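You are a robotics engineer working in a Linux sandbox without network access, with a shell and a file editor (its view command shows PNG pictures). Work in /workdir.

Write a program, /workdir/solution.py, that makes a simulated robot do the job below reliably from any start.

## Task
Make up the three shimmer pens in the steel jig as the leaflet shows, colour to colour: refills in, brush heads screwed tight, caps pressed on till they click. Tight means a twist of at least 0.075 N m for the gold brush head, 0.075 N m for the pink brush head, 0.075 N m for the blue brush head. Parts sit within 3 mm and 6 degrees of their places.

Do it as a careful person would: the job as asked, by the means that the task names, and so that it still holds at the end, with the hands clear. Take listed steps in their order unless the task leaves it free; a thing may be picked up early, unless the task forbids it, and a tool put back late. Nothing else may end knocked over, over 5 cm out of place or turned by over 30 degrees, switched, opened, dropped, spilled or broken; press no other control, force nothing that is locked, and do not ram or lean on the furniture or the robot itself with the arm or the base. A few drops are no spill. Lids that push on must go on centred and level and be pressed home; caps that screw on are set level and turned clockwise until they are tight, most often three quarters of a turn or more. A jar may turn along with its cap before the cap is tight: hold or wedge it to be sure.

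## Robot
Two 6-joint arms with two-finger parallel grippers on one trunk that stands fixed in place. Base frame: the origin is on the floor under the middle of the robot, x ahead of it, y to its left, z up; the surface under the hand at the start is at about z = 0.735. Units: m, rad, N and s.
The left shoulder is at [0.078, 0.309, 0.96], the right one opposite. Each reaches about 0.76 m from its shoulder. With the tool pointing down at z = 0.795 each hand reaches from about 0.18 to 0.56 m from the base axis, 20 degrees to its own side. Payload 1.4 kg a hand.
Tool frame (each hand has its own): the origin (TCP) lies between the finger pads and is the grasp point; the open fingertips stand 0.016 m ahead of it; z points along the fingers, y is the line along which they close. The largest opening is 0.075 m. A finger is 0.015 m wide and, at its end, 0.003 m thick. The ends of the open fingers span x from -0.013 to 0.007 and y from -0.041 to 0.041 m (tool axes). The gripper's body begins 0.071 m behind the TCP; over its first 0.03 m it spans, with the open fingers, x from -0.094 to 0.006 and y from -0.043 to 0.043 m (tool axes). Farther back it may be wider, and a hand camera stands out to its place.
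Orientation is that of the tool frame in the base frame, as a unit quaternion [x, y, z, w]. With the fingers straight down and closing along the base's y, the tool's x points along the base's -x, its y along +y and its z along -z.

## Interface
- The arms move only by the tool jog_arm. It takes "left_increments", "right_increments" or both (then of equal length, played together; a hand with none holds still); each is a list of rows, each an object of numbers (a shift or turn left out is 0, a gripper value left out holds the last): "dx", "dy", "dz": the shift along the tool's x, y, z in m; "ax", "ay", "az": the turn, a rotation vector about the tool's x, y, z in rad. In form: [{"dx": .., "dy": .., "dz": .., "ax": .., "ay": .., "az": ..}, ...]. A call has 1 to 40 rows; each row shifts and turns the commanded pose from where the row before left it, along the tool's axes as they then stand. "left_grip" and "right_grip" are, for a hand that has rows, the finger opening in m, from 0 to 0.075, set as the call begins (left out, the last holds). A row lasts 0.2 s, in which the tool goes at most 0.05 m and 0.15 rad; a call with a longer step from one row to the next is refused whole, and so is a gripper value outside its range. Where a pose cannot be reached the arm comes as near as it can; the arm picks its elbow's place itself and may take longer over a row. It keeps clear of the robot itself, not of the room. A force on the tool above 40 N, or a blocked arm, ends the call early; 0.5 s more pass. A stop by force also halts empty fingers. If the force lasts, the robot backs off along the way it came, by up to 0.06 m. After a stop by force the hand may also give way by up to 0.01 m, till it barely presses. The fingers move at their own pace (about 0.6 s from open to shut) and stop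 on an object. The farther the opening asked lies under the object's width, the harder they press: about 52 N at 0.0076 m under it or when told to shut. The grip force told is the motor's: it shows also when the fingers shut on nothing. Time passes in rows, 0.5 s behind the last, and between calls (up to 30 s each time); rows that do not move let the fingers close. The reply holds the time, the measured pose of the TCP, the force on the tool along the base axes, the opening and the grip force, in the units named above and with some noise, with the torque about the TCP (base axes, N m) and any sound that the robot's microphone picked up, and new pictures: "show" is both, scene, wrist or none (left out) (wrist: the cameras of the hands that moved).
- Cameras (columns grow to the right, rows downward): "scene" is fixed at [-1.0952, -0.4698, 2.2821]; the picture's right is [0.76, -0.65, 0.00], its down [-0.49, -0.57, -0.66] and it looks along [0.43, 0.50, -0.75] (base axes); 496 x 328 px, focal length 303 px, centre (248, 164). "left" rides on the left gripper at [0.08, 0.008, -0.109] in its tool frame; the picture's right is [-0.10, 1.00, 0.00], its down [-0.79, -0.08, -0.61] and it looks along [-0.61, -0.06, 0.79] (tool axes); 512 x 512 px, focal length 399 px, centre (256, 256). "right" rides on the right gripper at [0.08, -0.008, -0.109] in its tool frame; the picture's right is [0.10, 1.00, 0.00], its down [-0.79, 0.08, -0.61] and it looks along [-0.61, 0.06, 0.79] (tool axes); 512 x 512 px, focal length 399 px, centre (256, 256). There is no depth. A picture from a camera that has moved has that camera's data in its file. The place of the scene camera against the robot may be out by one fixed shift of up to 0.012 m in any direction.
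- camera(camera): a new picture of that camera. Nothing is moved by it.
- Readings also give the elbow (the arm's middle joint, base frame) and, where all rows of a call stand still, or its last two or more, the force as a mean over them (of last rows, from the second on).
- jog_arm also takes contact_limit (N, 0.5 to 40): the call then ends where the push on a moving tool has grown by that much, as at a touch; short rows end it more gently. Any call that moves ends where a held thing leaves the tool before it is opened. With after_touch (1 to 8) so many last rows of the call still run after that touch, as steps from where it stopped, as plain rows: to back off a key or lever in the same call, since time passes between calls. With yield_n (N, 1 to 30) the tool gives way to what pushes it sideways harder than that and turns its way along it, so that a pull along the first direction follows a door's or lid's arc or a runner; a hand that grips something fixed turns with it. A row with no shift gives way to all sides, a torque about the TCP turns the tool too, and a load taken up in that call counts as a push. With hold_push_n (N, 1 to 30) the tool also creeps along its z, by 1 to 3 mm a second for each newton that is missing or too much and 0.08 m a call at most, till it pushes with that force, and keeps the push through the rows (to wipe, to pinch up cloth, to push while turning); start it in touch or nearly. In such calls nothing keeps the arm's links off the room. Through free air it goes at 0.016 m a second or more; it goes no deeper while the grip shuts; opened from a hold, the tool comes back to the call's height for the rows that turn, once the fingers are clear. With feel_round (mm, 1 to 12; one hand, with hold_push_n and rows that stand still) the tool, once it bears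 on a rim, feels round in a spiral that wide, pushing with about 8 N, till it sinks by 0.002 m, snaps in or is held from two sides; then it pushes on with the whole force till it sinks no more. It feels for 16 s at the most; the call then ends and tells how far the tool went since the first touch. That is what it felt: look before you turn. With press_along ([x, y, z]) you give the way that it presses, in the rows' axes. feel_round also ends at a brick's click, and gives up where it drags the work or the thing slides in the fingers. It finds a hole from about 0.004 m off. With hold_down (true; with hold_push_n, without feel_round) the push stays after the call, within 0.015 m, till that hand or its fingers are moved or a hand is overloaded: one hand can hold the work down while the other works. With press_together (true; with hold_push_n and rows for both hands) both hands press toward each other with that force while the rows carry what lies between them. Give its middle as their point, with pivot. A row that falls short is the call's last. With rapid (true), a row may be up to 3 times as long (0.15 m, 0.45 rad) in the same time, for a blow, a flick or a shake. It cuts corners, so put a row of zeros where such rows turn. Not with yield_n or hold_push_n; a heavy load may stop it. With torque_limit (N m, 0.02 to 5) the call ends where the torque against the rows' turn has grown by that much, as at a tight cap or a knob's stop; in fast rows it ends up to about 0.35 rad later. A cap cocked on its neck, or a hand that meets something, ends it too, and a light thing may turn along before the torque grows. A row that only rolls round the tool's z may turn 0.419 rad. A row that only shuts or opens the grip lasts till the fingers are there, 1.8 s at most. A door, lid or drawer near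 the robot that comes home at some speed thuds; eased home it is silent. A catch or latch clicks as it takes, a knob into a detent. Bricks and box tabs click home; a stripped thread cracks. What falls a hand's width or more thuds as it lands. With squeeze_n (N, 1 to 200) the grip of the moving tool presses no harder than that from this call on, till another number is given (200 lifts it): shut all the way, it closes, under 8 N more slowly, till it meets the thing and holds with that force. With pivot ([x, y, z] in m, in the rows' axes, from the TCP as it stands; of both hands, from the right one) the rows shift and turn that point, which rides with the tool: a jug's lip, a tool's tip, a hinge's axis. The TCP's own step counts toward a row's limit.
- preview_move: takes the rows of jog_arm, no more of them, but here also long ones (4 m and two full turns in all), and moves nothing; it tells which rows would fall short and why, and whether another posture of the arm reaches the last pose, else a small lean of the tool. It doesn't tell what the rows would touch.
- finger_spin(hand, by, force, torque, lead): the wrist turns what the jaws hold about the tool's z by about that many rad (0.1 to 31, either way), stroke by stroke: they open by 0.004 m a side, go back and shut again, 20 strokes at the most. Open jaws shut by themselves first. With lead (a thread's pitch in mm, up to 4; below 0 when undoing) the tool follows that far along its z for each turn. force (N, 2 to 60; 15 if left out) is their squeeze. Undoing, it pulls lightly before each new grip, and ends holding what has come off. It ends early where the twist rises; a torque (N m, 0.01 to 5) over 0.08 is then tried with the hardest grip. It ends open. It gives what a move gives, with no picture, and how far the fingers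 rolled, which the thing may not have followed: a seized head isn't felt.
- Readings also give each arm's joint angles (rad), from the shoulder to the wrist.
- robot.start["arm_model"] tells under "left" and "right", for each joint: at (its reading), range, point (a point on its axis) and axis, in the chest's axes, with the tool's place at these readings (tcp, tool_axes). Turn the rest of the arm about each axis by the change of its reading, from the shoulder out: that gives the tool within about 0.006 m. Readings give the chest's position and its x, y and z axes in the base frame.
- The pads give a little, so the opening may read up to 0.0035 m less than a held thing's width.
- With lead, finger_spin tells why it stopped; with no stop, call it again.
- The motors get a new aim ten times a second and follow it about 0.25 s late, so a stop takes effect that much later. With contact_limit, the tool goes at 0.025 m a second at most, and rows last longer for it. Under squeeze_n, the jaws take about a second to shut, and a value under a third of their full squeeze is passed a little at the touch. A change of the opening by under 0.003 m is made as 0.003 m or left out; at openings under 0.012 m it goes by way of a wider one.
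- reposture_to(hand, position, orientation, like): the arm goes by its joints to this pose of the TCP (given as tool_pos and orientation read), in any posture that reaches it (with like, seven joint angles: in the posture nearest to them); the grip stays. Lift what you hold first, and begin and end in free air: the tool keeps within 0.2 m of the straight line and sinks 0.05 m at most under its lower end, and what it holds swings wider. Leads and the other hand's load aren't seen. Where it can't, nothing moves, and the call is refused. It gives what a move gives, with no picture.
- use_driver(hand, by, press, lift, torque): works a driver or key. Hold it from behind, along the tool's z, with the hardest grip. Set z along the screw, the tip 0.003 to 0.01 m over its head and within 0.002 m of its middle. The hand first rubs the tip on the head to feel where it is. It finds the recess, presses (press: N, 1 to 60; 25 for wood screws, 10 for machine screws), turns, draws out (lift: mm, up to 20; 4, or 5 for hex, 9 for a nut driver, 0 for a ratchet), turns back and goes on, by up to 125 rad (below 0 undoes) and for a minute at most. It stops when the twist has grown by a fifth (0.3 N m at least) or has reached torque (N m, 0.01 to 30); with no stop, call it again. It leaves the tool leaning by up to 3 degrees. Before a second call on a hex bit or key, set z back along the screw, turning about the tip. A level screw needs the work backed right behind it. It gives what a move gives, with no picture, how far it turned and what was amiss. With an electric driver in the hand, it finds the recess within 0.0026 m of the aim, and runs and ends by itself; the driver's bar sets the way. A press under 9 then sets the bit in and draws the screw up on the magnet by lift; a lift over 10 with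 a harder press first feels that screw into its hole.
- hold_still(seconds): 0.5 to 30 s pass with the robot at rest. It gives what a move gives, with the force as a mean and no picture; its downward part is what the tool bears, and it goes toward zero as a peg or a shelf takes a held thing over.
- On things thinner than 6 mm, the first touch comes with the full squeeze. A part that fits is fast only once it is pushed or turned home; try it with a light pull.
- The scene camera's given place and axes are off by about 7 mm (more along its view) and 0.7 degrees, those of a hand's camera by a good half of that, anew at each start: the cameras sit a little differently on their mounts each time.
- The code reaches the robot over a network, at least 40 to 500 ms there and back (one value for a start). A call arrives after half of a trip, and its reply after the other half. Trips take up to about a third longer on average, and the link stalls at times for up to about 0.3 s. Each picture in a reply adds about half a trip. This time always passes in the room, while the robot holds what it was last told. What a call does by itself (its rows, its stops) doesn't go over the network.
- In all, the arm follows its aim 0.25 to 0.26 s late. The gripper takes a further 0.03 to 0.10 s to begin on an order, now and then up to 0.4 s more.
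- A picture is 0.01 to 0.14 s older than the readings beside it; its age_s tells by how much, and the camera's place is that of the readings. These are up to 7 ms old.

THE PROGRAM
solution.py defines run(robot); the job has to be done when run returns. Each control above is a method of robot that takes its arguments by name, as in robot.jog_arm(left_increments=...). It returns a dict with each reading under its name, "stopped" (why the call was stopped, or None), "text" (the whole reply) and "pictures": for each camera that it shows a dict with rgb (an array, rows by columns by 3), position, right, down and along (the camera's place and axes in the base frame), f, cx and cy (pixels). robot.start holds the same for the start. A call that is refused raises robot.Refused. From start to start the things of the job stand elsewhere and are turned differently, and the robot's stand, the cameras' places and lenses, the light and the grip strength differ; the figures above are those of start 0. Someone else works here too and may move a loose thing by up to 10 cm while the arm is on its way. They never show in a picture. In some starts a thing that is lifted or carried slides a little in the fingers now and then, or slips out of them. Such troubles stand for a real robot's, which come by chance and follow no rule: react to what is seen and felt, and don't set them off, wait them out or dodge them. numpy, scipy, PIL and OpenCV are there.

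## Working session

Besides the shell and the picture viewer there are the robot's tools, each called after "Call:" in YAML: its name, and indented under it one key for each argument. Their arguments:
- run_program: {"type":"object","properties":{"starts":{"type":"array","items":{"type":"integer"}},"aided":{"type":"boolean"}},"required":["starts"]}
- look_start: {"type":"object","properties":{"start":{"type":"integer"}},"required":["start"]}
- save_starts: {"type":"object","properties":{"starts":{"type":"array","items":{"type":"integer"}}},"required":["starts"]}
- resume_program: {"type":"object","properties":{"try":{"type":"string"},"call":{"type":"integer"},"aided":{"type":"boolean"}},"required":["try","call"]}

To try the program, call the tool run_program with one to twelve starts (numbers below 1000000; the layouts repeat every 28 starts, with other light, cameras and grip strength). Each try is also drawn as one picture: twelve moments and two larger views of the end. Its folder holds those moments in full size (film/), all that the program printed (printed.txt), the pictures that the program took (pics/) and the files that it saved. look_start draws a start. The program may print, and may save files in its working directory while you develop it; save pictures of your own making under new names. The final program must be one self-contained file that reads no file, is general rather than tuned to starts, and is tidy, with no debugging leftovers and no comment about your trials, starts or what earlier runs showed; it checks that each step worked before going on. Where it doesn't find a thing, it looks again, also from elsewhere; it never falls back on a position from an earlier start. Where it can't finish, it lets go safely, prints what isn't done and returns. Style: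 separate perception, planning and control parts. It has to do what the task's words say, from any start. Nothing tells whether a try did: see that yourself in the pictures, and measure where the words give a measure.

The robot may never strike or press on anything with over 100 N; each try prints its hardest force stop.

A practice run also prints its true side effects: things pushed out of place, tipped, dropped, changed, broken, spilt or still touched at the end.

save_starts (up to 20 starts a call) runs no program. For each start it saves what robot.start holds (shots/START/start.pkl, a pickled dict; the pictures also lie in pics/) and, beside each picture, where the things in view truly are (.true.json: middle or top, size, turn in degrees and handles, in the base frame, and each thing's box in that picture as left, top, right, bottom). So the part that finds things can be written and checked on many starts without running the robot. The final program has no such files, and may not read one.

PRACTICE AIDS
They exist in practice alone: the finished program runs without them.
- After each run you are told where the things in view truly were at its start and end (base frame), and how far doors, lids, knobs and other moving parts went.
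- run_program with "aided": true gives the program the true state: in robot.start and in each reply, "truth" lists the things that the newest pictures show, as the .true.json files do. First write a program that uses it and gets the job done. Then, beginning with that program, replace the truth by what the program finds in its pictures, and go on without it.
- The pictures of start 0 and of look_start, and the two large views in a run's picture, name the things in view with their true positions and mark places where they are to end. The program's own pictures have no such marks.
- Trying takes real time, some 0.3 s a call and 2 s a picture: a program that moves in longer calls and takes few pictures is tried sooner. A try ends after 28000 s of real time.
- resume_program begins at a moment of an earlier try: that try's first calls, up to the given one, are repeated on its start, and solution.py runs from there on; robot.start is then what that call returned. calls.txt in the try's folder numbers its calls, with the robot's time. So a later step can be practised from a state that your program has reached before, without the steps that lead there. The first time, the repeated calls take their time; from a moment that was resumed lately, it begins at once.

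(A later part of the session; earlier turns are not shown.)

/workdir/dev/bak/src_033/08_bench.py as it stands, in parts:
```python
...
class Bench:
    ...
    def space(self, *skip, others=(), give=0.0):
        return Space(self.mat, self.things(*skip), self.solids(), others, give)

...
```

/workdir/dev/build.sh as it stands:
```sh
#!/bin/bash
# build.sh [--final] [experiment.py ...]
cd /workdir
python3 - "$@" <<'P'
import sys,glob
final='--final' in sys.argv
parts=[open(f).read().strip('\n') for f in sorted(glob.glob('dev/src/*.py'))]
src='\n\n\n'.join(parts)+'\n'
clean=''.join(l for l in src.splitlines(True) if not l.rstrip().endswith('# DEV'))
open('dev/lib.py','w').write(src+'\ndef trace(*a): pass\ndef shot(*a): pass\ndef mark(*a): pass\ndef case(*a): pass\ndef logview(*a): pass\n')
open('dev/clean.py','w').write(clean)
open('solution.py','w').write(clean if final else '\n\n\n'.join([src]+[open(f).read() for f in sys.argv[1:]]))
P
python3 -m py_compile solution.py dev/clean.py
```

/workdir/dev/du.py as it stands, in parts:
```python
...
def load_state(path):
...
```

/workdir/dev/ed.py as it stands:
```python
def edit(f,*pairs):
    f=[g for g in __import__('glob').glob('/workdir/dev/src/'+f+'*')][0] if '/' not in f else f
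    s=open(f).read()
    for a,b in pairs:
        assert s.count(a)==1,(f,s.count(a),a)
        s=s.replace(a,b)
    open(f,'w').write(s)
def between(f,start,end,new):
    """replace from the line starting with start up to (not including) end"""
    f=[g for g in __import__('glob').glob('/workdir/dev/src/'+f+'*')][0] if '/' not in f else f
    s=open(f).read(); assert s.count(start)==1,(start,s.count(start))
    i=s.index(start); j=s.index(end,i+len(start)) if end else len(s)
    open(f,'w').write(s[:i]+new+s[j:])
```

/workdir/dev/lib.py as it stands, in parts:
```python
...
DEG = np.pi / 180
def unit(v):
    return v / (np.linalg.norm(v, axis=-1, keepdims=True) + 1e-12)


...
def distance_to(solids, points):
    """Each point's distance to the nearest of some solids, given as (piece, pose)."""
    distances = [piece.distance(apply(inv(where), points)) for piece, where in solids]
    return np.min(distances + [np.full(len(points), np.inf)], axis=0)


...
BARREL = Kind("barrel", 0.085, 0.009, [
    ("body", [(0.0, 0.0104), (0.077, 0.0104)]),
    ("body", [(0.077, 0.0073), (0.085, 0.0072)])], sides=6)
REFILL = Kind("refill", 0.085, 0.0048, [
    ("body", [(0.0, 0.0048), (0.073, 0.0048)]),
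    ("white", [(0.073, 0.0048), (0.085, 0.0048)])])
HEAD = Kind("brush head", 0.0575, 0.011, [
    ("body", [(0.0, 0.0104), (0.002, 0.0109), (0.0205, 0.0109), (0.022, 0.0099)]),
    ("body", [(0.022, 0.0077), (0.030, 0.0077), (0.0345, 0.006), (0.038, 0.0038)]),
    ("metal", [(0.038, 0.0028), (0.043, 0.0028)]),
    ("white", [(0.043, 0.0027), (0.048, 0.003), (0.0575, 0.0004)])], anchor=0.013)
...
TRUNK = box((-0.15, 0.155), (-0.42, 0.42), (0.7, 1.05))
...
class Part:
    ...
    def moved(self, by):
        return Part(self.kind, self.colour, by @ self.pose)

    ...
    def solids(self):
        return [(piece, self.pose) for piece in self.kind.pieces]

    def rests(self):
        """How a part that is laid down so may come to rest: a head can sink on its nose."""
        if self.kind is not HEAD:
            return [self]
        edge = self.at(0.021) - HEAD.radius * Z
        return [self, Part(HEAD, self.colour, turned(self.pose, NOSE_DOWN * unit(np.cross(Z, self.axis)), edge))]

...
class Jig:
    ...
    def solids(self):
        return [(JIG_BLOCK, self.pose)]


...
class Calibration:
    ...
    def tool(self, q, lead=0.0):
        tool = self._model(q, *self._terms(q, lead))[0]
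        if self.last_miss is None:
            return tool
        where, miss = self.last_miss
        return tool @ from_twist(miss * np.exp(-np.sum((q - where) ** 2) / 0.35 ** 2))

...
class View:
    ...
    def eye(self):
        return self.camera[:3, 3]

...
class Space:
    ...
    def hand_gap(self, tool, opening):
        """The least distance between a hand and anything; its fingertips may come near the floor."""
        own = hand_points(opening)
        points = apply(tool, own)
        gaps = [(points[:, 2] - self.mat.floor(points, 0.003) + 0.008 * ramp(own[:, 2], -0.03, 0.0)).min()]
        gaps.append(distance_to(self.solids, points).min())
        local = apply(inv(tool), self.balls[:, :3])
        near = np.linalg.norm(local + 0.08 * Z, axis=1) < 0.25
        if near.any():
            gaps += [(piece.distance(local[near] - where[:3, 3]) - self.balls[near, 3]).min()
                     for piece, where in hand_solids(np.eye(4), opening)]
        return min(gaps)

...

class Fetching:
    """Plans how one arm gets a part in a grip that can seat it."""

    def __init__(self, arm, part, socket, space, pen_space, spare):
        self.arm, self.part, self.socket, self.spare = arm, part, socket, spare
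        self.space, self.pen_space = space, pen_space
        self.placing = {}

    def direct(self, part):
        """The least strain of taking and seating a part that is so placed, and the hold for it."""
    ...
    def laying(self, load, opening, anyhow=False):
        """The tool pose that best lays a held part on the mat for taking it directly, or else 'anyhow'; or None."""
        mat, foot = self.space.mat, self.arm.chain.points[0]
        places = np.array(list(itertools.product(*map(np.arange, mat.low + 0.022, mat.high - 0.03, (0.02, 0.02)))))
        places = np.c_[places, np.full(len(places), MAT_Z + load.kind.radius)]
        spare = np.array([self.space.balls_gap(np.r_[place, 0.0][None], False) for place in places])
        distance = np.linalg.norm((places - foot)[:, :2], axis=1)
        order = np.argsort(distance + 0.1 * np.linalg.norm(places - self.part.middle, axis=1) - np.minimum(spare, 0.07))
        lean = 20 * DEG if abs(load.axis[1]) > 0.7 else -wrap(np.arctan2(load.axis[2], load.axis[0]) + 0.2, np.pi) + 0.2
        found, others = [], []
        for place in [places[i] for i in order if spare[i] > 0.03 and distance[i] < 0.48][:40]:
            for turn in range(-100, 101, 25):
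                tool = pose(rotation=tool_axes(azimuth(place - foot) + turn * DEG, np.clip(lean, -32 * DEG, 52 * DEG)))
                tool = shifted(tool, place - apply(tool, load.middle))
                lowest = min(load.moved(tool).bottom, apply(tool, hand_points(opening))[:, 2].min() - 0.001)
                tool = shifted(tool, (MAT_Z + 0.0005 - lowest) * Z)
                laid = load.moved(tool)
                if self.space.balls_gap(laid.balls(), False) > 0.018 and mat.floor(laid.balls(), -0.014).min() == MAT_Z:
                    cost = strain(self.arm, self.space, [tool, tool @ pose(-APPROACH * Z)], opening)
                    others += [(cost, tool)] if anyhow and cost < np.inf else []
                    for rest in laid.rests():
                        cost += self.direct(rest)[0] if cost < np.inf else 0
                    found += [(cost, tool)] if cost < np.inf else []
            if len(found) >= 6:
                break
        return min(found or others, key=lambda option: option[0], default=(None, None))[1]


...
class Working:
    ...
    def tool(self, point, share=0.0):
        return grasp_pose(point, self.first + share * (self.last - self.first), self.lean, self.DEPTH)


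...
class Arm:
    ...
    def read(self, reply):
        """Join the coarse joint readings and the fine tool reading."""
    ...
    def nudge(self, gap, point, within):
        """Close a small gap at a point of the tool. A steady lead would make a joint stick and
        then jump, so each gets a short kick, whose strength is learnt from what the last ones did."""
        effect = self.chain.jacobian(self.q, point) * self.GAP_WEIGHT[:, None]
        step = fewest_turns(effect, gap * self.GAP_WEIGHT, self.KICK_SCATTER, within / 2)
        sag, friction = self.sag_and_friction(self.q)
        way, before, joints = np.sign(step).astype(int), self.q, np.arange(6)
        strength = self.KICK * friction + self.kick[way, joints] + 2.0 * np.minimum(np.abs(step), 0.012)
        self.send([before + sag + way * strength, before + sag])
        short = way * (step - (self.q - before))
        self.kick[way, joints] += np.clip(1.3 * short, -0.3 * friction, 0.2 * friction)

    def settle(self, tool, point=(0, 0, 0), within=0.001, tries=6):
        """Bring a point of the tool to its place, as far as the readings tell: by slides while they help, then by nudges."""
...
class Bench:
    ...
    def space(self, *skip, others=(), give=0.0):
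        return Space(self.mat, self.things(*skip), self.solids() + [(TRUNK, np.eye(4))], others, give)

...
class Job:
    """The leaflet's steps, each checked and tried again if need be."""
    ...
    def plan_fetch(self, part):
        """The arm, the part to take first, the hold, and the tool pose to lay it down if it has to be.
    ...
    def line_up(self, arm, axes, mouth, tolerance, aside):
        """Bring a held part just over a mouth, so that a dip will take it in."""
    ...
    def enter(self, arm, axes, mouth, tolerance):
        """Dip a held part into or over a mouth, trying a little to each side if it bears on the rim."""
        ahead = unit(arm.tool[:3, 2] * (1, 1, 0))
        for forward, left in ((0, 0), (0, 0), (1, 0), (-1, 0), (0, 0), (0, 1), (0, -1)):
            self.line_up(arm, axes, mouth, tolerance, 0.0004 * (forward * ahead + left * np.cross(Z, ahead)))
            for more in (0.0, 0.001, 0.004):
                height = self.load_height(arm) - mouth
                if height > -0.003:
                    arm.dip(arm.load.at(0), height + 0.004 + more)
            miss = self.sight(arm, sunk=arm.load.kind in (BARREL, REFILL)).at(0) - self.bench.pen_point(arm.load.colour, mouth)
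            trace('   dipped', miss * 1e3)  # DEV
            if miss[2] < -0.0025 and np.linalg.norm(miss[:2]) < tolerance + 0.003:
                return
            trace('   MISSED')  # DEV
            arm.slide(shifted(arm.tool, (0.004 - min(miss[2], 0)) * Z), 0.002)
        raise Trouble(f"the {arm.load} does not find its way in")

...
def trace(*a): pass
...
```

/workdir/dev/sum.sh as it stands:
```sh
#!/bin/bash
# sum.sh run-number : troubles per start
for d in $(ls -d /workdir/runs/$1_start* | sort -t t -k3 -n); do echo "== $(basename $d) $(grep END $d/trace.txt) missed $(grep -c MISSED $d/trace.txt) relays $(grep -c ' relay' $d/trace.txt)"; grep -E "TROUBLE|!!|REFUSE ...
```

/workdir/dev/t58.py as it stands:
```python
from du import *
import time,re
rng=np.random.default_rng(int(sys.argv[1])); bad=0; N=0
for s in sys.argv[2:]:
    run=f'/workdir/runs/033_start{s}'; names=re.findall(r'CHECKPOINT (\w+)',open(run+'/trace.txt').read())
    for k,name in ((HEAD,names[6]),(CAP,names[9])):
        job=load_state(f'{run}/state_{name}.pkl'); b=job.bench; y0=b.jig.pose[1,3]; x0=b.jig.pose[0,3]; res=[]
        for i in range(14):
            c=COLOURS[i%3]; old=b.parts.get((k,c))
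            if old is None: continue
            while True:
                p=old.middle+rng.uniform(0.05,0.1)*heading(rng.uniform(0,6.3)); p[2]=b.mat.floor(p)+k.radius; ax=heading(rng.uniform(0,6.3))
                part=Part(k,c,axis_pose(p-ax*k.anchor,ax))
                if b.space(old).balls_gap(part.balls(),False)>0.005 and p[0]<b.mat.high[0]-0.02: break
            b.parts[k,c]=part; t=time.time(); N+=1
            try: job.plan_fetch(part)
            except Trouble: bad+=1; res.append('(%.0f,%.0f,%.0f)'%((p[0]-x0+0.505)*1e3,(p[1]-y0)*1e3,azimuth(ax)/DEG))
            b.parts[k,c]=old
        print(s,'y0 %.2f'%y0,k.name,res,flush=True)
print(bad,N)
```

```bash
cd /workdir/dev && cat > /tmp/ed1.py <<'E'
from ed import *
edit('05',
("        gaps.append(distance_to(self.solids, points).min())\n        local", "        gaps.append(distance_to(self.solids + [(TRUNK, np.eye(4))], points).min())\n        local"),
("""                    for rest in laid.rests():
                        cost += self.direct(rest)[0] if cost < np.inf else 0
""","""                    for rest, most in zip(laid.rests(), (np.inf, 10.0)):
                        cost += min(self.direct(rest)[0], most) if cost < np.inf else 0
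"""),
("            if len(found) >= 6:\n","            if sum(cost < 10 for cost, _ in found) >= 6 or len(found) >= 24:\n"))
edit('08',("self.solids() + [(TRUNK, np.eye(4))], others, give)","self.solids(), others, give)"))
edit('07',("""        self.kick[way, joints] += np.clip(1.3 * short, -0.3 * friction, 0.2 * friction)
""","""        self.kick[way, joints] += np.clip(1.3 * short, -0.3 * friction, 0.2 * friction)
        self.kick = np.minimum(self.kick, 0.8 * friction)
"""))
E
PYTHONPATH=. python3 /tmp/ed1.py && ./build.sh dev/x0.py && cat > t64.py <<'E'
from du import *
import time
for name in ('fill_gold','head_gold'):
    job=load_state(f'/workdir/runs/038_start58/state_{name}.pkl'); b=job.bench
    t=time.time(); arm,target,hold,laying=job.plan_fetch(b.parts[HEAD,'gold']); print(name,target,arm.side,hold.lean/DEG,laying is not None and hold.load.moved(laying).middle*1e3,time.time()-t)
E
OMP_NUM_THREADS=1 python3 t64.py; (OMP_NUM_THREADS=1 timeout 560 python3 t58.py 1 28 29 30 42 48 49 > /tmp/a.txt &  OMP_NUM_THREADS=1 timeout 560 python3 t58.py 2 51 52 53 54 55 > /tmp/b.txt; wait); cat /tmp/a.txt /tmp/b.txt
```

```text
fill_gold gold brush head right -77.35767632990739 [ 416.  -268.   752.4] 4.091151237487793
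head_gold gold brush head right -80.33719614836855 [ 396.  -188.   752.4] 4.6528871059417725
28 y0 -0.07 brush head []
28 y0 -0.07 cap []
29 y0 -0.03 brush head []
29 y0 -0.03 cap []
30 y0 0.03 brush head []
30 y0 0.03 cap []
42 y0 0.09 brush head []
42 y0 0.09 cap ['(698,-96,-11)']
48 y0 0.03 brush head []
48 y0 0.03 cap []
49 y0 0.03 brush head []
49 y0 0.03 cap []
1 168
51 y0 0.03 brush head []
51 y0 0.03 cap []
52 y0 -0.07 brush head []
52 y0 -0.07 cap ['(560,-61,-95)']
53 y0 0.07 brush head []
53 y0 0.07 cap ['(664,-73,-70)']
54 y0 0.03 brush head []
54 y0 0.03 cap []
55 y0 -0.01 brush head []
55 y0 -0.01 cap ['(562,-68,92)']
3 140
```

```bash
cd /workdir && awk '$1>=690 && $1<=1180' runs/038_start57/trace.txt | grep -vE "gap \[|^.{9}   sight" | cut -c1-200 | head -90
```

```text
 714 1040    dipped [-0.16 -0.04 -1.15]
 714 1040    MISSED
 743 1067    dipped [-0.55  0.43 -0.76]
 743 1067    MISSED
 769 1092    dipped [-0.19 -0.1  -0.94]
 769 1092    MISSED
 793 1112    dipped [-0.15 -0.38 -1.04]
 793 1112    MISSED
 822 1137    dipped [-0.17 -0.42 -0.95]
 822 1137    MISSED
 845 1157    dipped [-0.8  -0.14 -1.02]
 845 1157    MISSED
 881 1191    dipped [ 0.66 -1.34 -0.47]
 881 1191    MISSED
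 883 1194 TROUBLE brush head pink the pink brush head does not find its way in
 909 1226    dipped [-1.29 -1.14 -6.01]
 931 1243    dipped [-0.33 -0.05 -0.95]
 931 1243    MISSED
 964 1270    dipped [-0.5  -0.57 -0.74]
 964 1270    MISSED
 987 1293    dipped [ 0.11 -0.3  -0.91]
 987 1293    MISSED
1021 1320    dipped [-0.21 -0.47 -0.98]
1021 1320    MISSED
1051 1346    dipped [-0.05 -0.59 -0.95]
1051 1346    MISSED
1077 1368    dipped [-0.76  0.19 -0.9 ]
1077 1368    MISSED
1103 1390    dipped [ 0.53  0.55 -3.66]
1103 1390   lowered, over release by -1.3
1108 1396  rest ['0.97', '0.99/145 dinf[ 0.27 -0.08 -0.56]', '0.93/56 d0.30[ 0.05 -0.19  0.37]'] 0.87 203 [0.69 0.45 0.13] [-0.  0.  1.]
1108 1396  work right lean 22 sweep 120
1111 1404 TROUBLE brush head pink there is no clear way for the right arm
1119 1419  rest ['0.73', '0.92/46 d0.26[-0.21  0.09 -0.01]', '0.91/63 d0.32[-0.04  0.72  0.02]'] 0.85 224 [0.52 0.32 0.75] [-0.01 -0.    1.  ]
1119 1419  work right lean 22 sweep 120
1123 1428  on pen True ['0.91', '0.85/60 d0.16[0.07 0.15 0.19]'] 0.68 height 81.7
1145 1477   stroke idle 0.08 twist 0.02 turned 120
1160 1508   stroke idle 0.08 twist 0.01 turned 240
1175 1538   stroke idle 0.08 twist 0.02 turned 360
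```

```bash
cd /workdir/dev && cat > t65.py <<'E'
import re,glob,numpy as np
np.set_printoptions(precision=2,suppress=True,linewidth=170)
S=[];M=[]
for f in sorted(glob.glob('/workdir/runs/03[238]_start*/trace.txt')):
    kind=None; seq=[]; L=open(f).read().split('\n')
    for i,l in enumerate(L):
        m=re.search(r' direct (\w+) (barrel|refill|brush head|cap)',l)
        if m: kind=m.group(2); seq=[]
        m=re.search(r'dipped \[(.*)\]',l)
        if m: seq.append((np.array(m.group(1).split(),float),'MISSED' in L[i+1]))
        m=re.search(r' rest .*\] \d\.\d\d \d+ \[(.*?)\]',l)
        if m and kind=='brush head' and seq:
            rest=np.array(m.group(1).split(),float); ok=seq[-1][0]; ms=[p for p,x in seq if x and p[2]>-2.5]
            S.append(np.r_[ok[:2],rest[:2]]); M+=[np.r_[p[:2],p[:2]-ok[:2],p[:2]-rest[:2]] for p in ms]
            if len(ms)>=2: print(f[14:26],'ok',ok[:2],'rest',rest[:2],'miss',[list(p[:2].round(1)) for p in np.array(ms)].__repr__().replace('np.float64','').replace('(','').replace(')',''))
            seq=[]
S=np.array(S);M=np.array(M); print(len(S),S.mean(0),S.std(0),np.corrcoef(S.T).round(2)); print(len(M),M.mean(0),M.std(0))
for k in (0,2,4): print(np.percentile(np.linalg.norm(M[:,k:k+2],axis=1),[10,25,50,75,90]))
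print(np.percentile(np.linalg.norm(S[:,:2],axis=1),[10,25,50,75,90]),np.percentile(np.linalg.norm(S[:,:2]-S[:,2:],axis=1),[10,25,50,75,90]))
E
python3 t65.py
```

```text
032_start19/ ok [-0.13  0.02] rest [0.33 0.18] miss [[-0.5, -0.2], [-0.5, -0.3]]
032_start4/t ok [0.2  0.14] rest [0.34 0.18] miss [[0.7, -0.3], [-0.5, -0.3], [0.8, 0.3], [0.4, 0.4]]
033_start48/ ok [ 0.3  -0.07] rest [0.06 0.03] miss [[-0.1, -0.0], [-0.2, -0.4]]
033_start53/ ok [-0.03 -0.24] rest [ 0.12 -0.29] miss [[-0.2, -0.5], [0.7, -0.0], [1.5, 0.5]]
033_start55/ ok [0.06 0.04] rest [-0.11 -0.07] miss [[-0.3, 0.0], [-0.4, -0.2], [0.2, 0.2], [-0.7, -0.9], [-0.5, 0.3], [-0.1, -0.6], [1.3, 0.1], [0.6, 0.5], [1.0, 0.2], [-0.8, 0.0], [-0.3, 0.7]]
038_start57/ ok [0.53 0.55] rest [0.69 0.45] miss [[-0.2, -0.0], [-0.6, 0.4], [-0.2, -0.1], [-0.2, -0.4], [-0.2, -0.4], [-0.8, -0.1], [0.7, -1.3], [-0.3, -0.0], [-0.5, -0.6], [0.1, -0.3], [-0.2, -0.5], [-0.0, -0.6], [-0.8, 0.2]]
038_start61/ ok [0.83 0.68] rest [0.83 0.42] miss [[-0.2, -0.5], [0.2, -0.1]]
97 [ 0.01 -0.    0.13  0.07] [0.37 0.23 0.23 0.15] [[1.   0.77 0.53 0.22]
 [0.77 1.   0.55 0.47]
 [0.53 0.55 1.   0.61]
 [0.22 0.47 0.61 1.  ]]
50 [-0.09 -0.12 -0.36 -0.31 -0.39 -0.27] [0.54 0.42 0.65 0.57 0.69 0.54]
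[0.25 0.45 0.6  0.76 0.98]
[0.39 0.6  0.85 1.14 1.5 ]
[0.39 0.52 0.89 1.21 1.48]
[0.09 0.16 0.24 0.41 0.63] [0.08 0.15 0.24 0.37 0.51]
```

```bash
cd /workdir/dev && cat > /tmp/ed1.py <<'E'
from ed import *
edit('05',
("""class Fetching:
""","""def next_try(misses, clearance):
    \"\"\"How far beside its seen place to aim at a mouth, after a part has borne on its rim at these places.\"\"\"
    places = 0.0001 * np.array(list(itertools.product(range(-15, 16), range(-15, 16), [0])))
    chance = (1 + (np.linalg.norm(places, axis=1) / 0.0006) ** 2) ** -2
    for miss in misses:
        chance *= 1 - 0.75 * np.exp(-(np.linalg.norm((places - miss)[:, :2], axis=1) / clearance) ** 4)
    return places[np.argmax(np.exp(-0.5 * (cdist(places, places) / 0.0004) ** 2) @ chance)]


class Fetching:
"""))
edit('09',
("""        \"\"\"Dip a held part into or over a mouth, trying a little to each side if it bears on the rim.\"\"\"
        ahead = unit(arm.tool[:3, 2] * (1, 1, 0))
        for forward, left in ((0, 0), (0, 0), (1, 0), (-1, 0), (0, 0), (0, 1), (0, -1)):
            self.line_up(arm, axes, mouth, tolerance, 0.0004 * (forward * ahead + left * np.cross(Z, ahead)))
""","""        \"\"\"Dip a held part into or over a mouth, trying a little to the side if it bears on the rim.\"\"\"
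        misses = []
        while len(misses) < 8:
            self.line_up(arm, axes, mouth, tolerance, next_try(misses, tolerance))
"""),
("""            trace('   MISSED')  # DEV
""","""            misses.append(miss)
            trace('   MISSED, next', next_try(misses, tolerance) * 1e3)  # DEV
"""))
E
PYTHONPATH=. python3 /tmp/ed1.py && ./build.sh dev/x0.py && cat > t66.py <<'E'
from du import *
for M in ([[-0.2, -0.0], [-0.6, 0.4], [-0.2, -0.1], [-0.2, -0.4], [-0.2, -0.4], [-0.8, -0.1], [0.7, -1.3]],[[-0.3, 0.0], [-0.4, -0.2], [0.2, 0.2], [-0.7, -0.9], [-0.5, 0.3], [-0.1, -0.6], [1.3, 0.1]]):
    M=np.c_[M,np.zeros(len(M))]/1e3
    print([ (next_try(M[:k],0.0005)[:2]*1e3).round(1).tolist() for k in range(len(M)+1)])
rng=np.random.default_rng(0)
for name in ('old','new'):
    n=[]
    for i in range(150):
        c=rng.standard_t(4,2)*0.00025; ms=[]
        for k in range(14):
            if k%7==0: ms=[]
            a=next_try(ms,0.0005)[:2] if name=='new' else 0.0004*np.array(((0, 0), (0, 0), (1, 0), (-1, 0), (0, 0), (0, 1), (0, -1))[k%7])
            p=a+rng.normal(0,0.00028,2)
            if np.linalg.norm(p-c)<0.0006: break
            ms.append(np.r_[p+rng.normal(0,0.0002,2),0])
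        n.append(k)
    print(name,np.mean(n),np.mean(np.array(n)>=7))
E
OMP_NUM_THREADS=1 python3 t66.py; cat e52.py
```

```text
[[0.0, 0.0], [0.2, 0.0], [0.2, 0.0], [0.4, 0.0], [0.4, 0.1], [0.4, 0.2], [0.4, 0.2], [0.4, 0.2]]
[[0.0, 0.0], [0.2, 0.0], [0.3, 0.0], [0.3, -0.3], [0.3, -0.3], [0.3, -0.3], [0.5, -0.1], [0.4, -0.1]]
old 1.22 0.06
new 1.1266666666666667 0.05333333333333334
_send=Arm.send
INJ={}
def send(self,aims,opening=None,rests=0,**options):
    if not INJ:
        rng=INJ['rng']=np.random.default_rng(int(abs(ROBOT[0].start['left_joint angles'][0])*1e3+abs(ROBOT[0].start['pictures']['left']['f'])*1e3))
        for k in (BARREL,REFILL,HEAD,CAP): INJ[k]=[COLOURS[rng.integers(3)],rng.choice([0,2,2,2,4])]
    if self.holding and aims and INJ[self.load.kind][0]==self.load.colour:
        INJ[self.load.kind][1]-=1
        if INJ[self.load.kind][1]<0:
            INJ[self.load.kind][0]=None
            full=[self.aim]+aims; s=INJ['rng'].uniform(0.2,1)*len(aims); k=int(s); 
            _send(self,aims[:k]+[full[k]+(s-k)*(full[k+1]-full[k])])
            load,self.load=self.load,None
            trace('TROUBLE INJECT drop',load,'at',load.moved(self.tool).middle*1e3,load.moved(self.tool).axis)
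            w=self.opening; _send(self,[],min(OPEN,w+0.012),3); _send(self,[],0.0,3); self.load=load; self.take_aim()
            raise Trouble('the held thing left the tool (injected)')
    return _send(self,aims,opening,rests,**options)
Arm.send=send
```

```bash
cd /workdir && sed -i 's|cdist(places, places) / 0.0004|cdist(places, places) / 0.0003|' dev/src/05_planning.py && cat > dev/e61.py <<'E'
_fit=Job.fit
def fit(self,kind,colour):
    if kind in (BARREL,REFILL): _fit(self,kind,colour)
Job.fit=fit
E
cat dev/x0.py dev/e52.py dev/e61.py > dev/x1.py; dev/build.sh dev/x1.py
```

```text
(no output)
```

Call:
run_program:
  starts: [3,5,6,7,8,9,11,20,12,13]

```text
start 3: the program ran to its end; ended at 654 s after 493 calls; force stops 0; side effects: none; picture: runs/040_start3/film.png
truly, at the start (base frame, m): gold pen barrel middle [0.47, 0.25, 0.783], turned -90.0 degrees; pink shimmer refill middle [0.57, 0.305, 0.783], turned -90.0 degrees; blue pen barrel middle [0.47, 0.305, 0.783], turned -90.0 degrees; gold pen cap middle [0.517, -0.144, 0.752], turned -41.0 degrees; blue brush head middle [0.371, -0.249, 0.746], turned -121.0 degrees; blue t-shirt middle [0.391, -0.706, 0.765], its own corners (two of the hem, then the upper outer ends) [[0.359, -0.718, 0.744], [0.385, -0.725, 0.736], [0.449, -0.793, 0.736], [0.364, -0.607, 0.737]], the middle of its top edge [0.435, -0.69, 0.737], 21% lying open
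truly, at the end (base frame, m): gold pen barrel middle [0.505, 0.09, 0.791], turned -90.0 degrees; gold shimmer refill middle [0.505, 0.09, 0.803], turned -118.0 degrees; pink pen barrel middle [0.505, 0.03, 0.791], turned -90.0 degrees; pink shimmer refill middle [0.505, 0.029, 0.803], turned -135.0 degrees; blue pen barrel middle [0.505, -0.03, 0.791], turned -150.0 degrees; blue shimmer refill middle [0.505, -0.029, 0.803], turned -107.0 degrees; gold brush head middle [0.554, -0.286, 0.752], turned 108.0 degrees; gold pen cap middle [0.516, -0.146, 0.751], turned -123.0 degrees; pink pen cap middle [0.656, -0.111, 0.752], turned -13.0 degrees; blue brush head middle [0.371, -0.249, 0.746], turned -121.0 degrees; blue pen cap middle [0.646, -0.173, 0.752], turned -52.0 degrees; steel pen jig middle [0.505, 0.03, 0.756], turned -90.0 degrees; green project board middle [0.555, 0.03, 0.749], turned -90.0 degrees; blue t-shirt middle [0.391, -0.706, 0.765], its own corners (two of the hem, then the upper outer ends) [[0.359, -0.718, 0.744], [0.385, -0.725, 0.736], [0.449, -0.793, 0.736], [0.364, -0.607, 0.737]], the middle of its top edge [0.435, -0.69, 0.737], 21% lying open
Not done: the gold brush head (not reached).
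Not done: the gold cap (not reached).
Not done: the pink brush head (not reached).
Not done: the pink cap (not reached).
Not done: the blue brush head (not reached).
Not done: the blue cap (not reached).

start 5: the program ran to its end; ended at 611 s after 408 calls; force stops 0; side effects: none; picture: runs/040_start5/film.png
truly, at the start (base frame, m): gold pen barrel middle [0.47, 0.3, 0.783], turned -90.0 degrees; pink pen barrel middle [0.47, 0.245, 0.783], turned -90.0 degrees; pink shimmer refill middle [0.57, 0.355, 0.783], turned -90.0 degrees; blue pen barrel middle [0.47, 0.355, 0.783], turned -90.0 degrees; blue shimmer refill middle [0.57, 0.3, 0.783], turned -90.0 degrees; gold brush head middle [0.41, -0.28, 0.743], turned -163.0 degrees; gold pen cap middle [0.589, -0.118, 0.751], turned 127.0 degrees; pink brush head middle [0.442, -0.053, 0.752], turned 151.0 degrees; blue brush head middle [0.368, -0.193, 0.745], turned 142.0 degrees; blue pen cap middle [0.638, -0.065, 0.752], turned 155.0 degrees; steel pen jig middle [0.505, 0.08, 0.756], turned -90.0 degrees; green project board middle [0.555, 0.08, 0.749], turned -90.0 degrees
truly, at the end (base frame, m): gold pen barrel middle [0.505, 0.14, 0.791], turned -91.0 degrees; gold shimmer refill middle [0.505, 0.14, 0.803], turned -111.0 degrees; pink pen barrel middle [0.505, 0.08, 0.791], turned -150.0 degrees; pink shimmer refill middle [0.505, 0.081, 0.803], turned -133.0 degrees; blue pen barrel middle [0.505, 0.02, 0.791], turned -150.0 degrees; blue shimmer refill middle [0.504, 0.02, 0.803], turned -119.0 degrees; gold brush head middle [0.41, -0.28, 0.743], turned -163.0 degrees; gold pen cap middle [0.589, -0.118, 0.751], turned 127.0 degrees; pink brush head middle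 [0.442, -0.053, 0.752], turned 151.0 degrees; pink pen cap middle [0.6, -0.329, 0.746], turned -117.0 degrees; blue brush head middle [0.368, -0.193, 0.744], turned 142.0 degrees; blue pen cap middle [0.638, -0.065, 0.752], turned 162.0 degrees; steel pen jig middle [0.505, 0.08, 0.756], turned -90.0 degrees; green project board middle [0.555, 0.08, 0.749], turned -90.0 degrees; blue t-shirt middle [0.391, -0.656, 0.765], its own corners (two of the hem, then the upper outer ends) [[0.359, -0.668, 0.744], [0.385, -0.674, 0.736], [0.449, -0.743, 0.736], [0.364, -0.557, 0.737]], the middle of its top edge [0.435, -0.64, 0.737], 21% lying open
Not done: the gold brush head (not reached).
Not done: the gold cap (not reached).
Not done: the pink brush head (not reached).
Not done: the pink cap (not reached).
Not done: the blue brush head (not reached).
Not done: the blue cap (not reached).

start 6: the program ran to its end; ended at 724 s after 443 calls; force stops 0; side effects: none; picture: runs/040_start6/film.png
truly, at the start (base frame, m): gold pen barrel middle [0.47, 0.25, 0.783], turned -90.0 degrees; gold shimmer refill middle [0.57, 0.195, 0.783], turned -90.0 degrees; pink pen barrel middle [0.47, 0.195, 0.783], turned -90.0 degrees; blue pen barrel middle [0.47, 0.305, 0.783], turned -90.0 degrees; gold brush head middle [0.408, -0.224, 0.752], turned -173.0 degrees; gold pen cap middle [0.575, -0.083, 0.752], turned -44.0 degrees; pink brush head middle [0.416, -0.116, 0.752], turned 146.0 degrees; pink pen cap middle [0.624, -0.286, 0.752], turned -8.0 degrees; blue brush head middle [0.412, -0.321, 0.745], turned -143.0 degrees; blue pen cap middle [0.635, -0.125, 0.752], turned 22.0 degrees; steel pen jig middle [0.505, 0.03, 0.756], turned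 -90.0 degrees; green project board middle [0.555, 0.03, 0.749], turned -90.0 degrees
truly, at the end (base frame, m): gold pen barrel middle [0.505, 0.09, 0.791], turned -90.0 degrees; gold shimmer refill middle [0.504, 0.09, 0.803], turned -97.0 degrees; pink pen barrel middle [0.505, 0.03, 0.791], turned -150.0 degrees; pink shimmer refill middle [0.506, 0.03, 0.803], turned -120.0 degrees; blue pen barrel middle [0.505, -0.03, 0.791], turned -150.0 degrees; blue shimmer refill middle [0.505, -0.03, 0.803], turned -119.0 degrees; gold brush head middle [0.408, -0.221, 0.751], turned 100.0 degrees; gold pen cap middle [0.574, -0.085, 0.751], turned -121.0 degrees; pink brush head middle [0.415, -0.117, 0.752], turned -125.0 degrees; pink pen cap middle [0.624, -0.288, 0.752], turned -95.0 degrees; blue brush head middle [0.412, -0.321, 0.745], turned -143.0 degrees; blue pen cap middle [0.637, -0.126, 0.752], turned -43.0 degrees; steel pen jig middle [0.505, 0.03, 0.756], turned -90.0 degrees; green project board middle [0.555, 0.03, 0.749], turned -90.0 degrees; blue t-shirt middle [0.391, -0.706, 0.765], its own corners (two of the hem, then the upper outer ends) [[0.359, -0.718, 0.744], [0.385, -0.724, 0.736], [0.45, -0.793, 0.736], [0.364, -0.607, 0.737]], the middle of its top edge [0.435, -0.69, 0.737], 21% lying open
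Not done: the gold brush head (not reached).
Not done: the gold cap (not reached).
Not done: the pink brush head (not reached).
Not done: the pink cap (not reached).
Not done: the blue brush head (not reached).
Not done: the blue cap (not reached).

start 7: the program ran to its end; ended at 838 s after 684 calls; force stops 0; side effects: none; picture: runs/040_start7/film.png
truly, at the start (base frame, m): gold pen barrel middle [0.47, 0.2, 0.783], turned -90.0 degrees; pink pen barrel middle [0.47, 0.145, 0.783], turned -90.0 degrees; blue pen barrel middle [0.47, 0.255, 0.783], turned -90.0 degrees; gold brush head middle [0.509, -0.223, 0.752], turned 145.0 degrees; gold pen cap middle [0.65, -0.253, 0.752], turned 166.0 degrees; pink brush head middle [0.41, -0.186, 0.752], turned 87.0 degrees; pink pen cap middle [0.632, -0.192, 0.752], turned 74.0 degrees; blue brush head middle [0.38, -0.292, 0.745], turned -67.0 degrees; blue pen cap middle [0.535, -0.15, 0.752], turned -65.0 degrees; blue t-shirt middle [0.391, -0.756, 0.765], its own corners (two of the hem, then the upper outer ends) [[0.359, -0.768, 0.744], [0.385, -0.774, 0.736], [0.45, -0.843, 0.736], [0.364, -0.657, 0.737]], the middle of its top edge [0.435, -0.74, 0.737], 21% lying open
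truly, at the end (base frame, m): gold pen barrel middle [0.505, 0.04, 0.791], turned -150.0 degrees; gold shimmer refill middle [0.505, 0.04, 0.803], turned -106.0 degrees; pink pen barrel middle [0.505, -0.02, 0.791], turned -150.0 degrees; pink shimmer refill middle [0.505, -0.019, 0.803], turned -119.0 degrees; blue pen barrel middle [0.505, -0.08, 0.791], turned -150.0 degrees; blue shimmer refill middle [0.505, -0.08, 0.803], turned -120.0 degrees; gold brush head middle [0.507, -0.224, 0.751], turned -165.0 degrees; gold pen cap middle [0.648, -0.251, 0.751], turned 146.0 degrees; pink brush head middle [0.408, -0.185, 0.752], turned 153.0 degrees; pink pen cap middle [0.634, -0.19, 0.752], turned 43.0 degrees; blue brush head middle [0.38, -0.292, 0.745], turned -67.0 degrees; blue pen cap middle [0.537, -0.151, 0.752], turned -42.0 degrees; steel pen jig middle [0.505, -0.02, 0.756], turned -90.0 degrees; green project board middle [0.555, -0.02, 0.749], turned -90.0 degrees
Not done: the gold brush head (not reached).
Not done: the gold cap (not reached).
Not done: the pink brush head (not reached).
Not done: the pink cap (not reached).
Not done: the blue brush head (not reached).
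Not done: the blue cap (not reached).

start 8: the program ran to its end; ended at 835 s after 585 calls; force stops 0; side effects: none; picture: runs/040_start8/film.png
truly, at the start (base frame, m): gold pen barrel middle [0.47, 0.15, 0.783], turned -90.0 degrees; pink pen barrel middle [0.47, 0.095, 0.783], turned -90.0 degrees; blue pen barrel middle [0.47, 0.205, 0.783], turned -90.0 degrees; blue shimmer refill middle [0.57, 0.15, 0.783], turned -90.0 degrees; gold brush head middle [0.436, -0.405, 0.754], turned -136.0 degrees; gold pen cap middle [0.533, -0.22, 0.751], turned 102.0 degrees; pink brush head middle [0.38, -0.23, 0.745], turned -112.0 degrees; pink pen cap middle [0.657, -0.197, 0.752], turned 29.0 degrees; steel pen jig middle [0.505, -0.07, 0.756], turned -90.0 degrees; green project board middle [0.555, -0.07, 0.749], turned -90.0 degrees
truly, at the end (base frame, m): gold pen barrel middle [0.505, -0.01, 0.791], turned -90.0 degrees; gold shimmer refill middle [0.504, -0.01, 0.803], turned -104.0 degrees; pink pen barrel middle [0.505, -0.07, 0.791], turned -150.0 degrees; pink shimmer refill middle [0.505, -0.07, 0.803], turned -113.0 degrees; blue pen barrel middle [0.505, -0.13, 0.791], turned -150.0 degrees; blue shimmer refill middle [0.506, -0.13, 0.803], turned -113.0 degrees; gold brush head middle [0.436, -0.405, 0.753], turned -138.0 degrees; gold pen cap middle [0.533, -0.22, 0.751], turned 102.0 degrees; pink brush head middle [0.38, -0.23, 0.745], turned -112.0 degrees; pink pen cap middle [0.657, -0.197, 0.752], turned 29.0 degrees; blue brush head middle [0.523, -0.323, 0.752], turned -135.0 degrees; blue pen cap middle [0.628, -0.382, 0.752], turned -71.0 degrees; steel pen jig middle [0.505, -0.07, 0.756], turned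 -90.0 degrees; green project board middle [0.555, -0.07, 0.749], turned -90.0 degrees
Not done: the gold brush head (not reached).
Not done: the gold cap (not reached).
Not done: the pink brush head (not reached).
Not done: the pink cap (not reached).
Not done: the blue brush head (not reached).
Not done: the blue cap (not reached).

start 9: the program ran to its end; ended at 740 s after 416 calls; force stops 0; side effects: none; picture: runs/040_start9/film.png
truly, at the start (base frame, m): gold pen barrel middle [0.47, 0.3, 0.783], turned -90.0 degrees; pink pen barrel middle [0.47, 0.245, 0.783], turned -90.0 degrees; pink shimmer refill middle [0.57, 0.355, 0.783], turned -90.0 degrees; blue pen barrel middle [0.47, 0.355, 0.783], turned -90.0 degrees; gold brush head middle [0.519, -0.178, 0.752], turned 46.0 degrees; blue t-shirt middle [0.391, -0.656, 0.765], its own corners (two of the hem, then the upper outer ends) [[0.359, -0.668, 0.744], [0.385, -0.675, 0.736], [0.449, -0.743, 0.736], [0.364, -0.557, 0.737]], the middle of its top edge [0.435, -0.64, 0.737], 21% lying open
truly, at the end (base frame, m): gold pen barrel middle [0.505, 0.14, 0.791], turned -90.0 degrees; gold shimmer refill middle [0.504, 0.14, 0.803], turned -98.0 degrees; pink pen barrel middle [0.505, 0.08, 0.791], turned -90.0 degrees; pink shimmer refill middle [0.505, 0.08, 0.803], turned -120.0 degrees; blue pen barrel middle [0.505, 0.02, 0.791], turned -150.0 degrees; blue shimmer refill middle [0.506, 0.02, 0.803], turned -120.0 degrees; gold brush head middle [0.517, -0.176, 0.751], turned 134.0 degrees; gold pen cap middle [0.624, -0.166, 0.751], turned 162.0 degrees; pink pen cap middle [0.613, -0.22, 0.752], turned 22.0 degrees; blue brush head middle [0.489, -0.251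, 0.752], turned 175.0 degrees; blue pen cap middle [0.669, -0.216, 0.752], turned 47.0 degrees; steel pen jig middle [0.505, 0.08, 0.756], turned -90.0 degrees; green project board middle [0.555, 0.08, 0.749], turned -90.0 degrees; blue t-shirt middle [0.391, -0.656, 0.765], its own corners (two of the hem, then the upper outer ends) [[0.359, -0.668, 0.744], [0.385, -0.675, 0.736], [0.449, -0.743, 0.736], [0.364, -0.557, 0.737]], the middle of its top edge [0.435, -0.64, 0.737], 21% lying open
Not done: the gold brush head (not reached).
Not done: the gold cap (not reached).
Not done: the pink brush head (not reached).
Not done: the pink cap (not reached).
Not done: the blue brush head (not reached).
Not done: the blue cap (not reached).

start 11: the program ran to its end; ended at 629 s after 440 calls; force stops 0; side effects: none; picture: runs/040_start11/film.png
truly, at the start (base frame, m): gold pen barrel middle [0.47, 0.3, 0.783], turned -90.0 degrees; pink pen barrel middle [0.47, 0.245, 0.783], turned -90.0 degrees; pink shimmer refill middle [0.57, 0.355, 0.783], turned -90.0 degrees; blue pen barrel middle [0.47, 0.355, 0.783], turned -90.0 degrees; blue shimmer refill middle [0.57, 0.3, 0.783], turned -90.0 degrees; gold brush head middle [0.431, -0.27, 0.745], turned 20.0 degrees; gold pen cap middle [0.522, -0.066, 0.752], turned 158.0 degrees; pink brush head middle [0.364, -0.058, 0.743], turned 166.0 degrees; pink pen cap middle [0.61, -0.085, 0.752], turned 111.0 degrees; blue brush head middle [0.486, -0.212, 0.752], turned -3.0 degrees; blue pen cap middle [0.588, -0.039, 0.752], turned -17.0 degrees; steel pen jig middle [0.505, 0.08, 0.756], turned -90.0 degrees; green project board middle [0.555, 0.08, 0.749], turned -90.0 degrees
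truly, at the end (base frame, m): gold pen barrel middle [0.505, 0.14, 0.791], turned -90.0 degrees; gold shimmer refill middle [0.505, 0.14, 0.803], turned -144.0 degrees; pink pen barrel middle [0.505, 0.08, 0.791], turned -90.0 degrees; pink shimmer refill middle [0.505, 0.081, 0.803], turned -128.0 degrees; blue pen barrel middle [0.505, 0.02, 0.791], turned -90.0 degrees; blue shimmer refill middle [0.505, 0.02, 0.803], turned -120.0 degrees; gold brush head middle [0.431, -0.27, 0.745], turned 20.0 degrees; gold pen cap middle [0.519, -0.067, 0.751], turned -154.0 degrees; pink pen cap middle [0.612, -0.083, 0.752], turned 47.0 degrees; blue brush head middle [0.487, -0.21, 0.752], turned 85.0 degrees; blue pen cap middle [0.588, -0.041, 0.752], turned -89.0 degrees; steel pen jig middle [0.505, 0.08, 0.756], turned -90.0 degrees; green project board middle [0.555, 0.08, 0.749], turned -90.0 degrees; blue t-shirt middle [0.391, -0.656, 0.765], its own corners (two of the hem, then the upper outer ends) [[0.359, -0.668, 0.744], [0.385, -0.675, 0.736], [0.449, -0.743, 0.736], [0.364, -0.557, 0.737]], the middle of its top edge [0.435, -0.64, 0.737], 21% lying open
Not done: the gold brush head (not reached).
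Not done: the gold cap (not reached).
Not done: the pink brush head (not reached).
Not done: the pink cap (not reached).
Not done: the blue brush head (not reached).
Not done: the blue cap (not reached).

start 20: the program ran to its end; ended at 536 s after 403 calls; force stops 0; side effects: none; picture: runs/040_start20/film.png
truly, at the start (base frame, m): gold pen barrel middle [0.47, 0.25, 0.783], turned -90.0 degrees; pink pen barrel middle [0.47, 0.195, 0.783], turned -90.0 degrees; pink shimmer refill middle [0.57, 0.305, 0.783], turned -90.0 degrees; gold pen cap middle [0.564, -0.304, 0.751], turned 44.0 degrees; blue brush head middle [0.451, -0.334, 0.743], turned -27.0 degrees; blue t-shirt middle [0.391, -0.706, 0.765], its own corners (two of the hem, then the upper outer ends) [[0.359, -0.718, 0.744], [0.385, -0.724, 0.736], [0.45, -0.793, 0.736], [0.364, -0.607, 0.737]], the middle of its top edge [0.435, -0.69, 0.737], 21% lying open
truly, at the end (base frame, m): gold pen barrel middle [0.505, 0.09, 0.791], turned -90.0 degrees; gold shimmer refill middle [0.505, 0.09, 0.803], turned -112.0 degrees; pink pen barrel middle [0.505, 0.03, 0.791], turned -149.0 degrees; pink shimmer refill middle [0.505, 0.03, 0.803], turned -124.0 degrees; blue pen barrel middle [0.505, -0.03, 0.791], turned -150.0 degrees; blue shimmer refill middle [0.506, -0.03, 0.803], turned -123.0 degrees; gold brush head middle [0.501, -0.29, 0.751], turned -115.0 degrees; gold pen cap middle [0.564, -0.304, 0.751], turned 44.0 degrees; pink pen cap middle [0.52, -0.101, 0.752], turned 78.0 degrees; blue brush head middle [0.451, -0.334, 0.743], turned -27.0 degrees; blue pen cap middle [0.646, -0.223, 0.752], turned -33.0 degrees; steel pen jig middle [0.505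, 0.03, 0.756], turned -90.0 degrees; green project board middle [0.555, 0.03, 0.749], turned -90.0 degrees; blue t-shirt middle [0.391, -0.706, 0.765], its own corners (two of the hem, then the upper outer ends) [[0.359, -0.718, 0.744], [0.385, -0.724, 0.736], [0.45, -0.793, 0.736], [0.364, -0.607, 0.737]], the middle of its top edge [0.435, -0.69, 0.737], 21% lying open
Not done: the gold brush head (not reached).
Not done: the gold cap (not reached).
Not done: the pink brush head (not reached).
Not done: the pink cap (not reached).
Not done: the blue brush head (not reached).
Not done: the blue cap (not reached).

start 12: the program ran to its end; ended at 641 s after 461 calls; force stops 0; side effects: none; picture: runs/040_start12/film.png
truly, at the start (base frame, m): gold pen barrel middle [0.47, 0.15, 0.783], turned -90.0 degrees; pink pen barrel middle [0.47, 0.095, 0.783], turned -90.0 degrees; blue pen barrel middle [0.47, 0.205, 0.783], turned -90.0 degrees; gold brush head middle [0.45, -0.348, 0.751], turned 135.0 degrees; gold pen cap middle [0.569, -0.43, 0.749], turned -101.0 degrees; pink brush head middle [0.349, -0.163, 0.743], turned -19.0 degrees; pink pen cap middle [0.627, -0.406, 0.752], turned -91.0 degrees; blue brush head middle [0.547, -0.285, 0.752], turned 71.0 degrees; blue pen cap middle [0.642, -0.282, 0.752], turned 131.0 degrees; steel pen jig middle [0.505, -0.07, 0.756], turned -90.0 degrees; green project board middle [0.555, -0.07, 0.749], turned -90.0 degrees
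truly, at the end (base frame, m): gold pen barrel middle [0.505, -0.01, 0.791], turned -90.0 degrees; gold shimmer refill middle [0.505, -0.01, 0.803], turned -109.0 degrees; pink pen barrel middle [0.505, -0.07, 0.791], turned -90.0 degrees; pink shimmer refill middle [0.505, -0.07, 0.803], turned -111.0 degrees; blue pen barrel middle [0.505, -0.13, 0.791], turned -150.0 degrees; blue shimmer refill middle [0.506, -0.13, 0.803], turned -113.0 degrees; gold brush head middle [0.45, -0.348, 0.751], turned 135.0 degrees; gold pen cap middle [0.566, -0.43, 0.748], turned -159.0 degrees; pink pen cap middle [0.627, -0.406, 0.752], turned -91.0 degrees; blue brush head middle [0.547, -0.285, 0.752], turned 71.0 degrees; blue pen cap middle [0.642, -0.282, 0.752], turned 131.0 degrees; steel pen jig middle [0.505, -0.07, 0.756], turned -90.0 degrees; green project board middle [0.555, -0.07, 0.749], turned -90.0 degrees
Not done: the gold brush head (not reached).
Not done: the gold cap (not reached).
Not done: the pink brush head (not reached).
Not done: the pink cap (not reached).
Not done: the blue brush head (not reached).
Not done: the blue cap (not reached).

start 13: the program ran to its end; ended at 674 s after 475 calls; force stops 0; side effects: none; picture: runs/040_start13/film.png
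truly, at the start (base frame, m): pink pen barrel middle [0.47, 0.245, 0.783], turned -90.0 degrees; pink shimmer refill middle [0.57, 0.355, 0.783], turned -90.0 degrees; gold brush head middle [0.324, -0.218, 0.743], turned -113.0 degrees; pink pen cap middle [0.583, -0.303, 0.746], turned -69.0 degrees; blue brush head middle [0.533, -0.286, 0.744], turned -137.0 degrees; blue pen cap middle [0.603, -0.039, 0.752], turned 13.0 degrees; blue t-shirt middle [0.391, -0.656, 0.765], its own corners (two of the hem, then the upper outer ends) [[0.359, -0.668, 0.744], [0.385, -0.674, 0.736], [0.449, -0.743, 0.736], [0.364, -0.557, 0.737]], the middle of its top edge [0.435, -0.64, 0.737], 21% lying open
truly, at the end (base frame, m): gold pen barrel middle [0.505, 0.14, 0.791], turned -90.0 degrees; gold shimmer refill middle [0.505, 0.141, 0.803], turned -100.0 degrees; pink pen barrel middle [0.505, 0.08, 0.791], turned -90.0 degrees; pink shimmer refill middle [0.505, 0.08, 0.803], turned -136.0 degrees; blue pen barrel middle [0.505, 0.02, 0.791], turned -150.0 degrees; blue shimmer refill middle [0.506, 0.02, 0.803], turned -113.0 degrees; gold pen cap middle [0.654, -0.214, 0.751], turned 91.0 degrees; pink pen cap middle [0.583, -0.303, 0.746], turned -69.0 degrees; blue brush head middle [0.534, -0.287, 0.744], turned -127.0 degrees; blue pen cap middle [0.603, -0.039, 0.752], turned 13.0 degrees; steel pen jig middle [0.505, 0.08, 0.756], turned -90.0 degrees; green project board middle [0.555, 0.08, 0.749], turned -90.0 degrees; blue t-shirt middle [0.391, -0.656, 0.765], its own corners (two of the hem, then the upper outer ends) [[0.359, -0.668, 0.744], [0.385, -0.674, 0.736], [0.449, -0.743, 0.736], [0.364, -0.557, 0.737]], the middle of its top edge [0.435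, -0.64, 0.737], 21% lying open
Not done: the gold brush head (not reached).
Not done: the gold cap (not reached).
Not done: the pink brush head (not reached).
Not done: the pink cap (not reached).
Not done: the blue brush head (not reached).
Not done: the blue cap (not reached).
```

```bash
cd /workdir; dev/sum.sh 040 | cut -c1-170
```

```text
== 040_start3  493  654 END wall 522 cpu 91 missed 0 relays 1
   160  INJECT drop pink barrel at [488.99 28.45 817.07] [-0. -0.01 1. ]
   163  barrel pink the held thing left the tool (injected)
   345  INJECT drop pink refill at [551. 306.09 827.16] [0. 0. 1.]
   348  refill pink the held thing left the tool (injected)
== 040_start5  408  611 END wall 465 cpu 76 missed 0 relays 0
   102  INJECT drop blue barrel at [455.84 344.83 810.37] [ 0.05 -0. 1. ]
   105  barrel blue the held thing left the tool (injected)
   390  INJECT drop gold refill at [489.98 129.08 889.3 ] [-0.01 -0. 1. ]
   393  refill gold the held thing left the tool (injected)
== 040_start6  443  724 END wall 478 cpu 75 missed 0 relays 0
   221  INJECT drop gold barrel at [474.03 251.24 824.32] [-0.01 -0.03 1. ]
   224  barrel gold the held thing left the tool (injected)
   425  INJECT drop gold refill at [509.22 88.51 891.92] [0. 0. 1.]
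   428  refill gold the held thing left the tool (injected)
== 040_start7  684  838 END wall 645 cpu 113 missed 8 relays 1
   104  INJECT drop blue barrel at [455.38 245.01 849.81] [-0.02 -0.01 1. ]
   107  barrel blue the held thing left the tool (injected)
   334  barrel blue the blue barrel does not find its way in
   628  INJECT drop gold refill at [487.45 27.37 897.56] [-0.01 0.01 1. ]
   631  refill gold the held thing left the tool (injected)
== 040_start8  585  835 END wall 563 cpu 94 missed 0 relays 1
   209  INJECT drop gold barrel at [500.36 78.72 829.58] [ 0.02 -0.01 1. ]
   212  barrel gold the held thing left the tool (injected)
   262  !! jog_arm None stopped in row 8 (left hand): the held thing left the tool; the commanded pose is now the measured one
   262  !! jog_arm ['stopped in row 8 (left hand): the held thing left the tool; the commanded pose is now the measured one']
   263  barrel gold the left arm was stopped in row 8 (left hand): the held thing left the tool; the commanded pose is now the measured one
   366  refill blue the place of the blue pen is not as it was
   445  INJECT drop pink refill at [575.24 204.06 819.96] [0. 0.01 1. ]
   448  refill pink the held thing left the tool (injected)
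== 040_start9  416  740 END wall 494 cpu 75 missed 0 relays 0
   145  INJECT drop pink barrel at [501.4 153.5 852.66] [-0.01 -0.01 1. ]
   148  barrel pink the held thing left the tool (injected)
   351  INJECT drop gold refill at [544.96 171.16 866.92] [-0.01 0.01 1. ]
   354  refill gold the held thing left the tool (injected)
== 040_start11  440  629 END wall 457 cpu 77 missed 0 relays 0
   156  INJECT drop pink barrel at [473.62 233.51 824.13] [ 0.01 -0. 1. ]
   159  barrel pink the held thing left the tool (injected)
   378  INJECT drop gold refill at [533.14 153.19 879.32] [-0.01 0.01 1. ]
   381  refill gold the held thing left the tool (injected)
== 040_start12  461  641 END wall 482 cpu 76 missed 0 relays 0
   164  INJECT drop pink barrel at [497.11 -15.48 859.19] [ 0.02 -0.02 1. ]
   167  barrel pink the held thing left the tool (injected)
   352  INJECT drop pink refill at [506.9 -73.24 884.1 ] [ 0. -0.01 1. ]
   355  refill pink the held thing left the tool (injected)
== 040_start13  475  674 END wall 495 cpu 80 missed 0 relays 1
   103  INJECT drop blue barrel at [473.33 346.14 796.99] [ 0.04 -0. 1. ]
   106  barrel blue the held thing left the tool (injected)
   297  INJECT drop pink refill at [562.55 344.26 865.57] [-0.01 0.01 1. ]
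   300  refill pink the held thing left the tool (injected)
== 040_start20  403  536 END wall 438 cpu 71 missed 0 relays 0
   112  INJECT drop blue barrel at [493.32 -27.56 820.95] [-0. 0.01 1. ]
   115  barrel blue the held thing left the tool (injected)
   345  INJECT drop gold refill at [547.87 173.84 835.52] [-0. 0. 1.]
   348  refill gold the held thing left the tool (injected)
```

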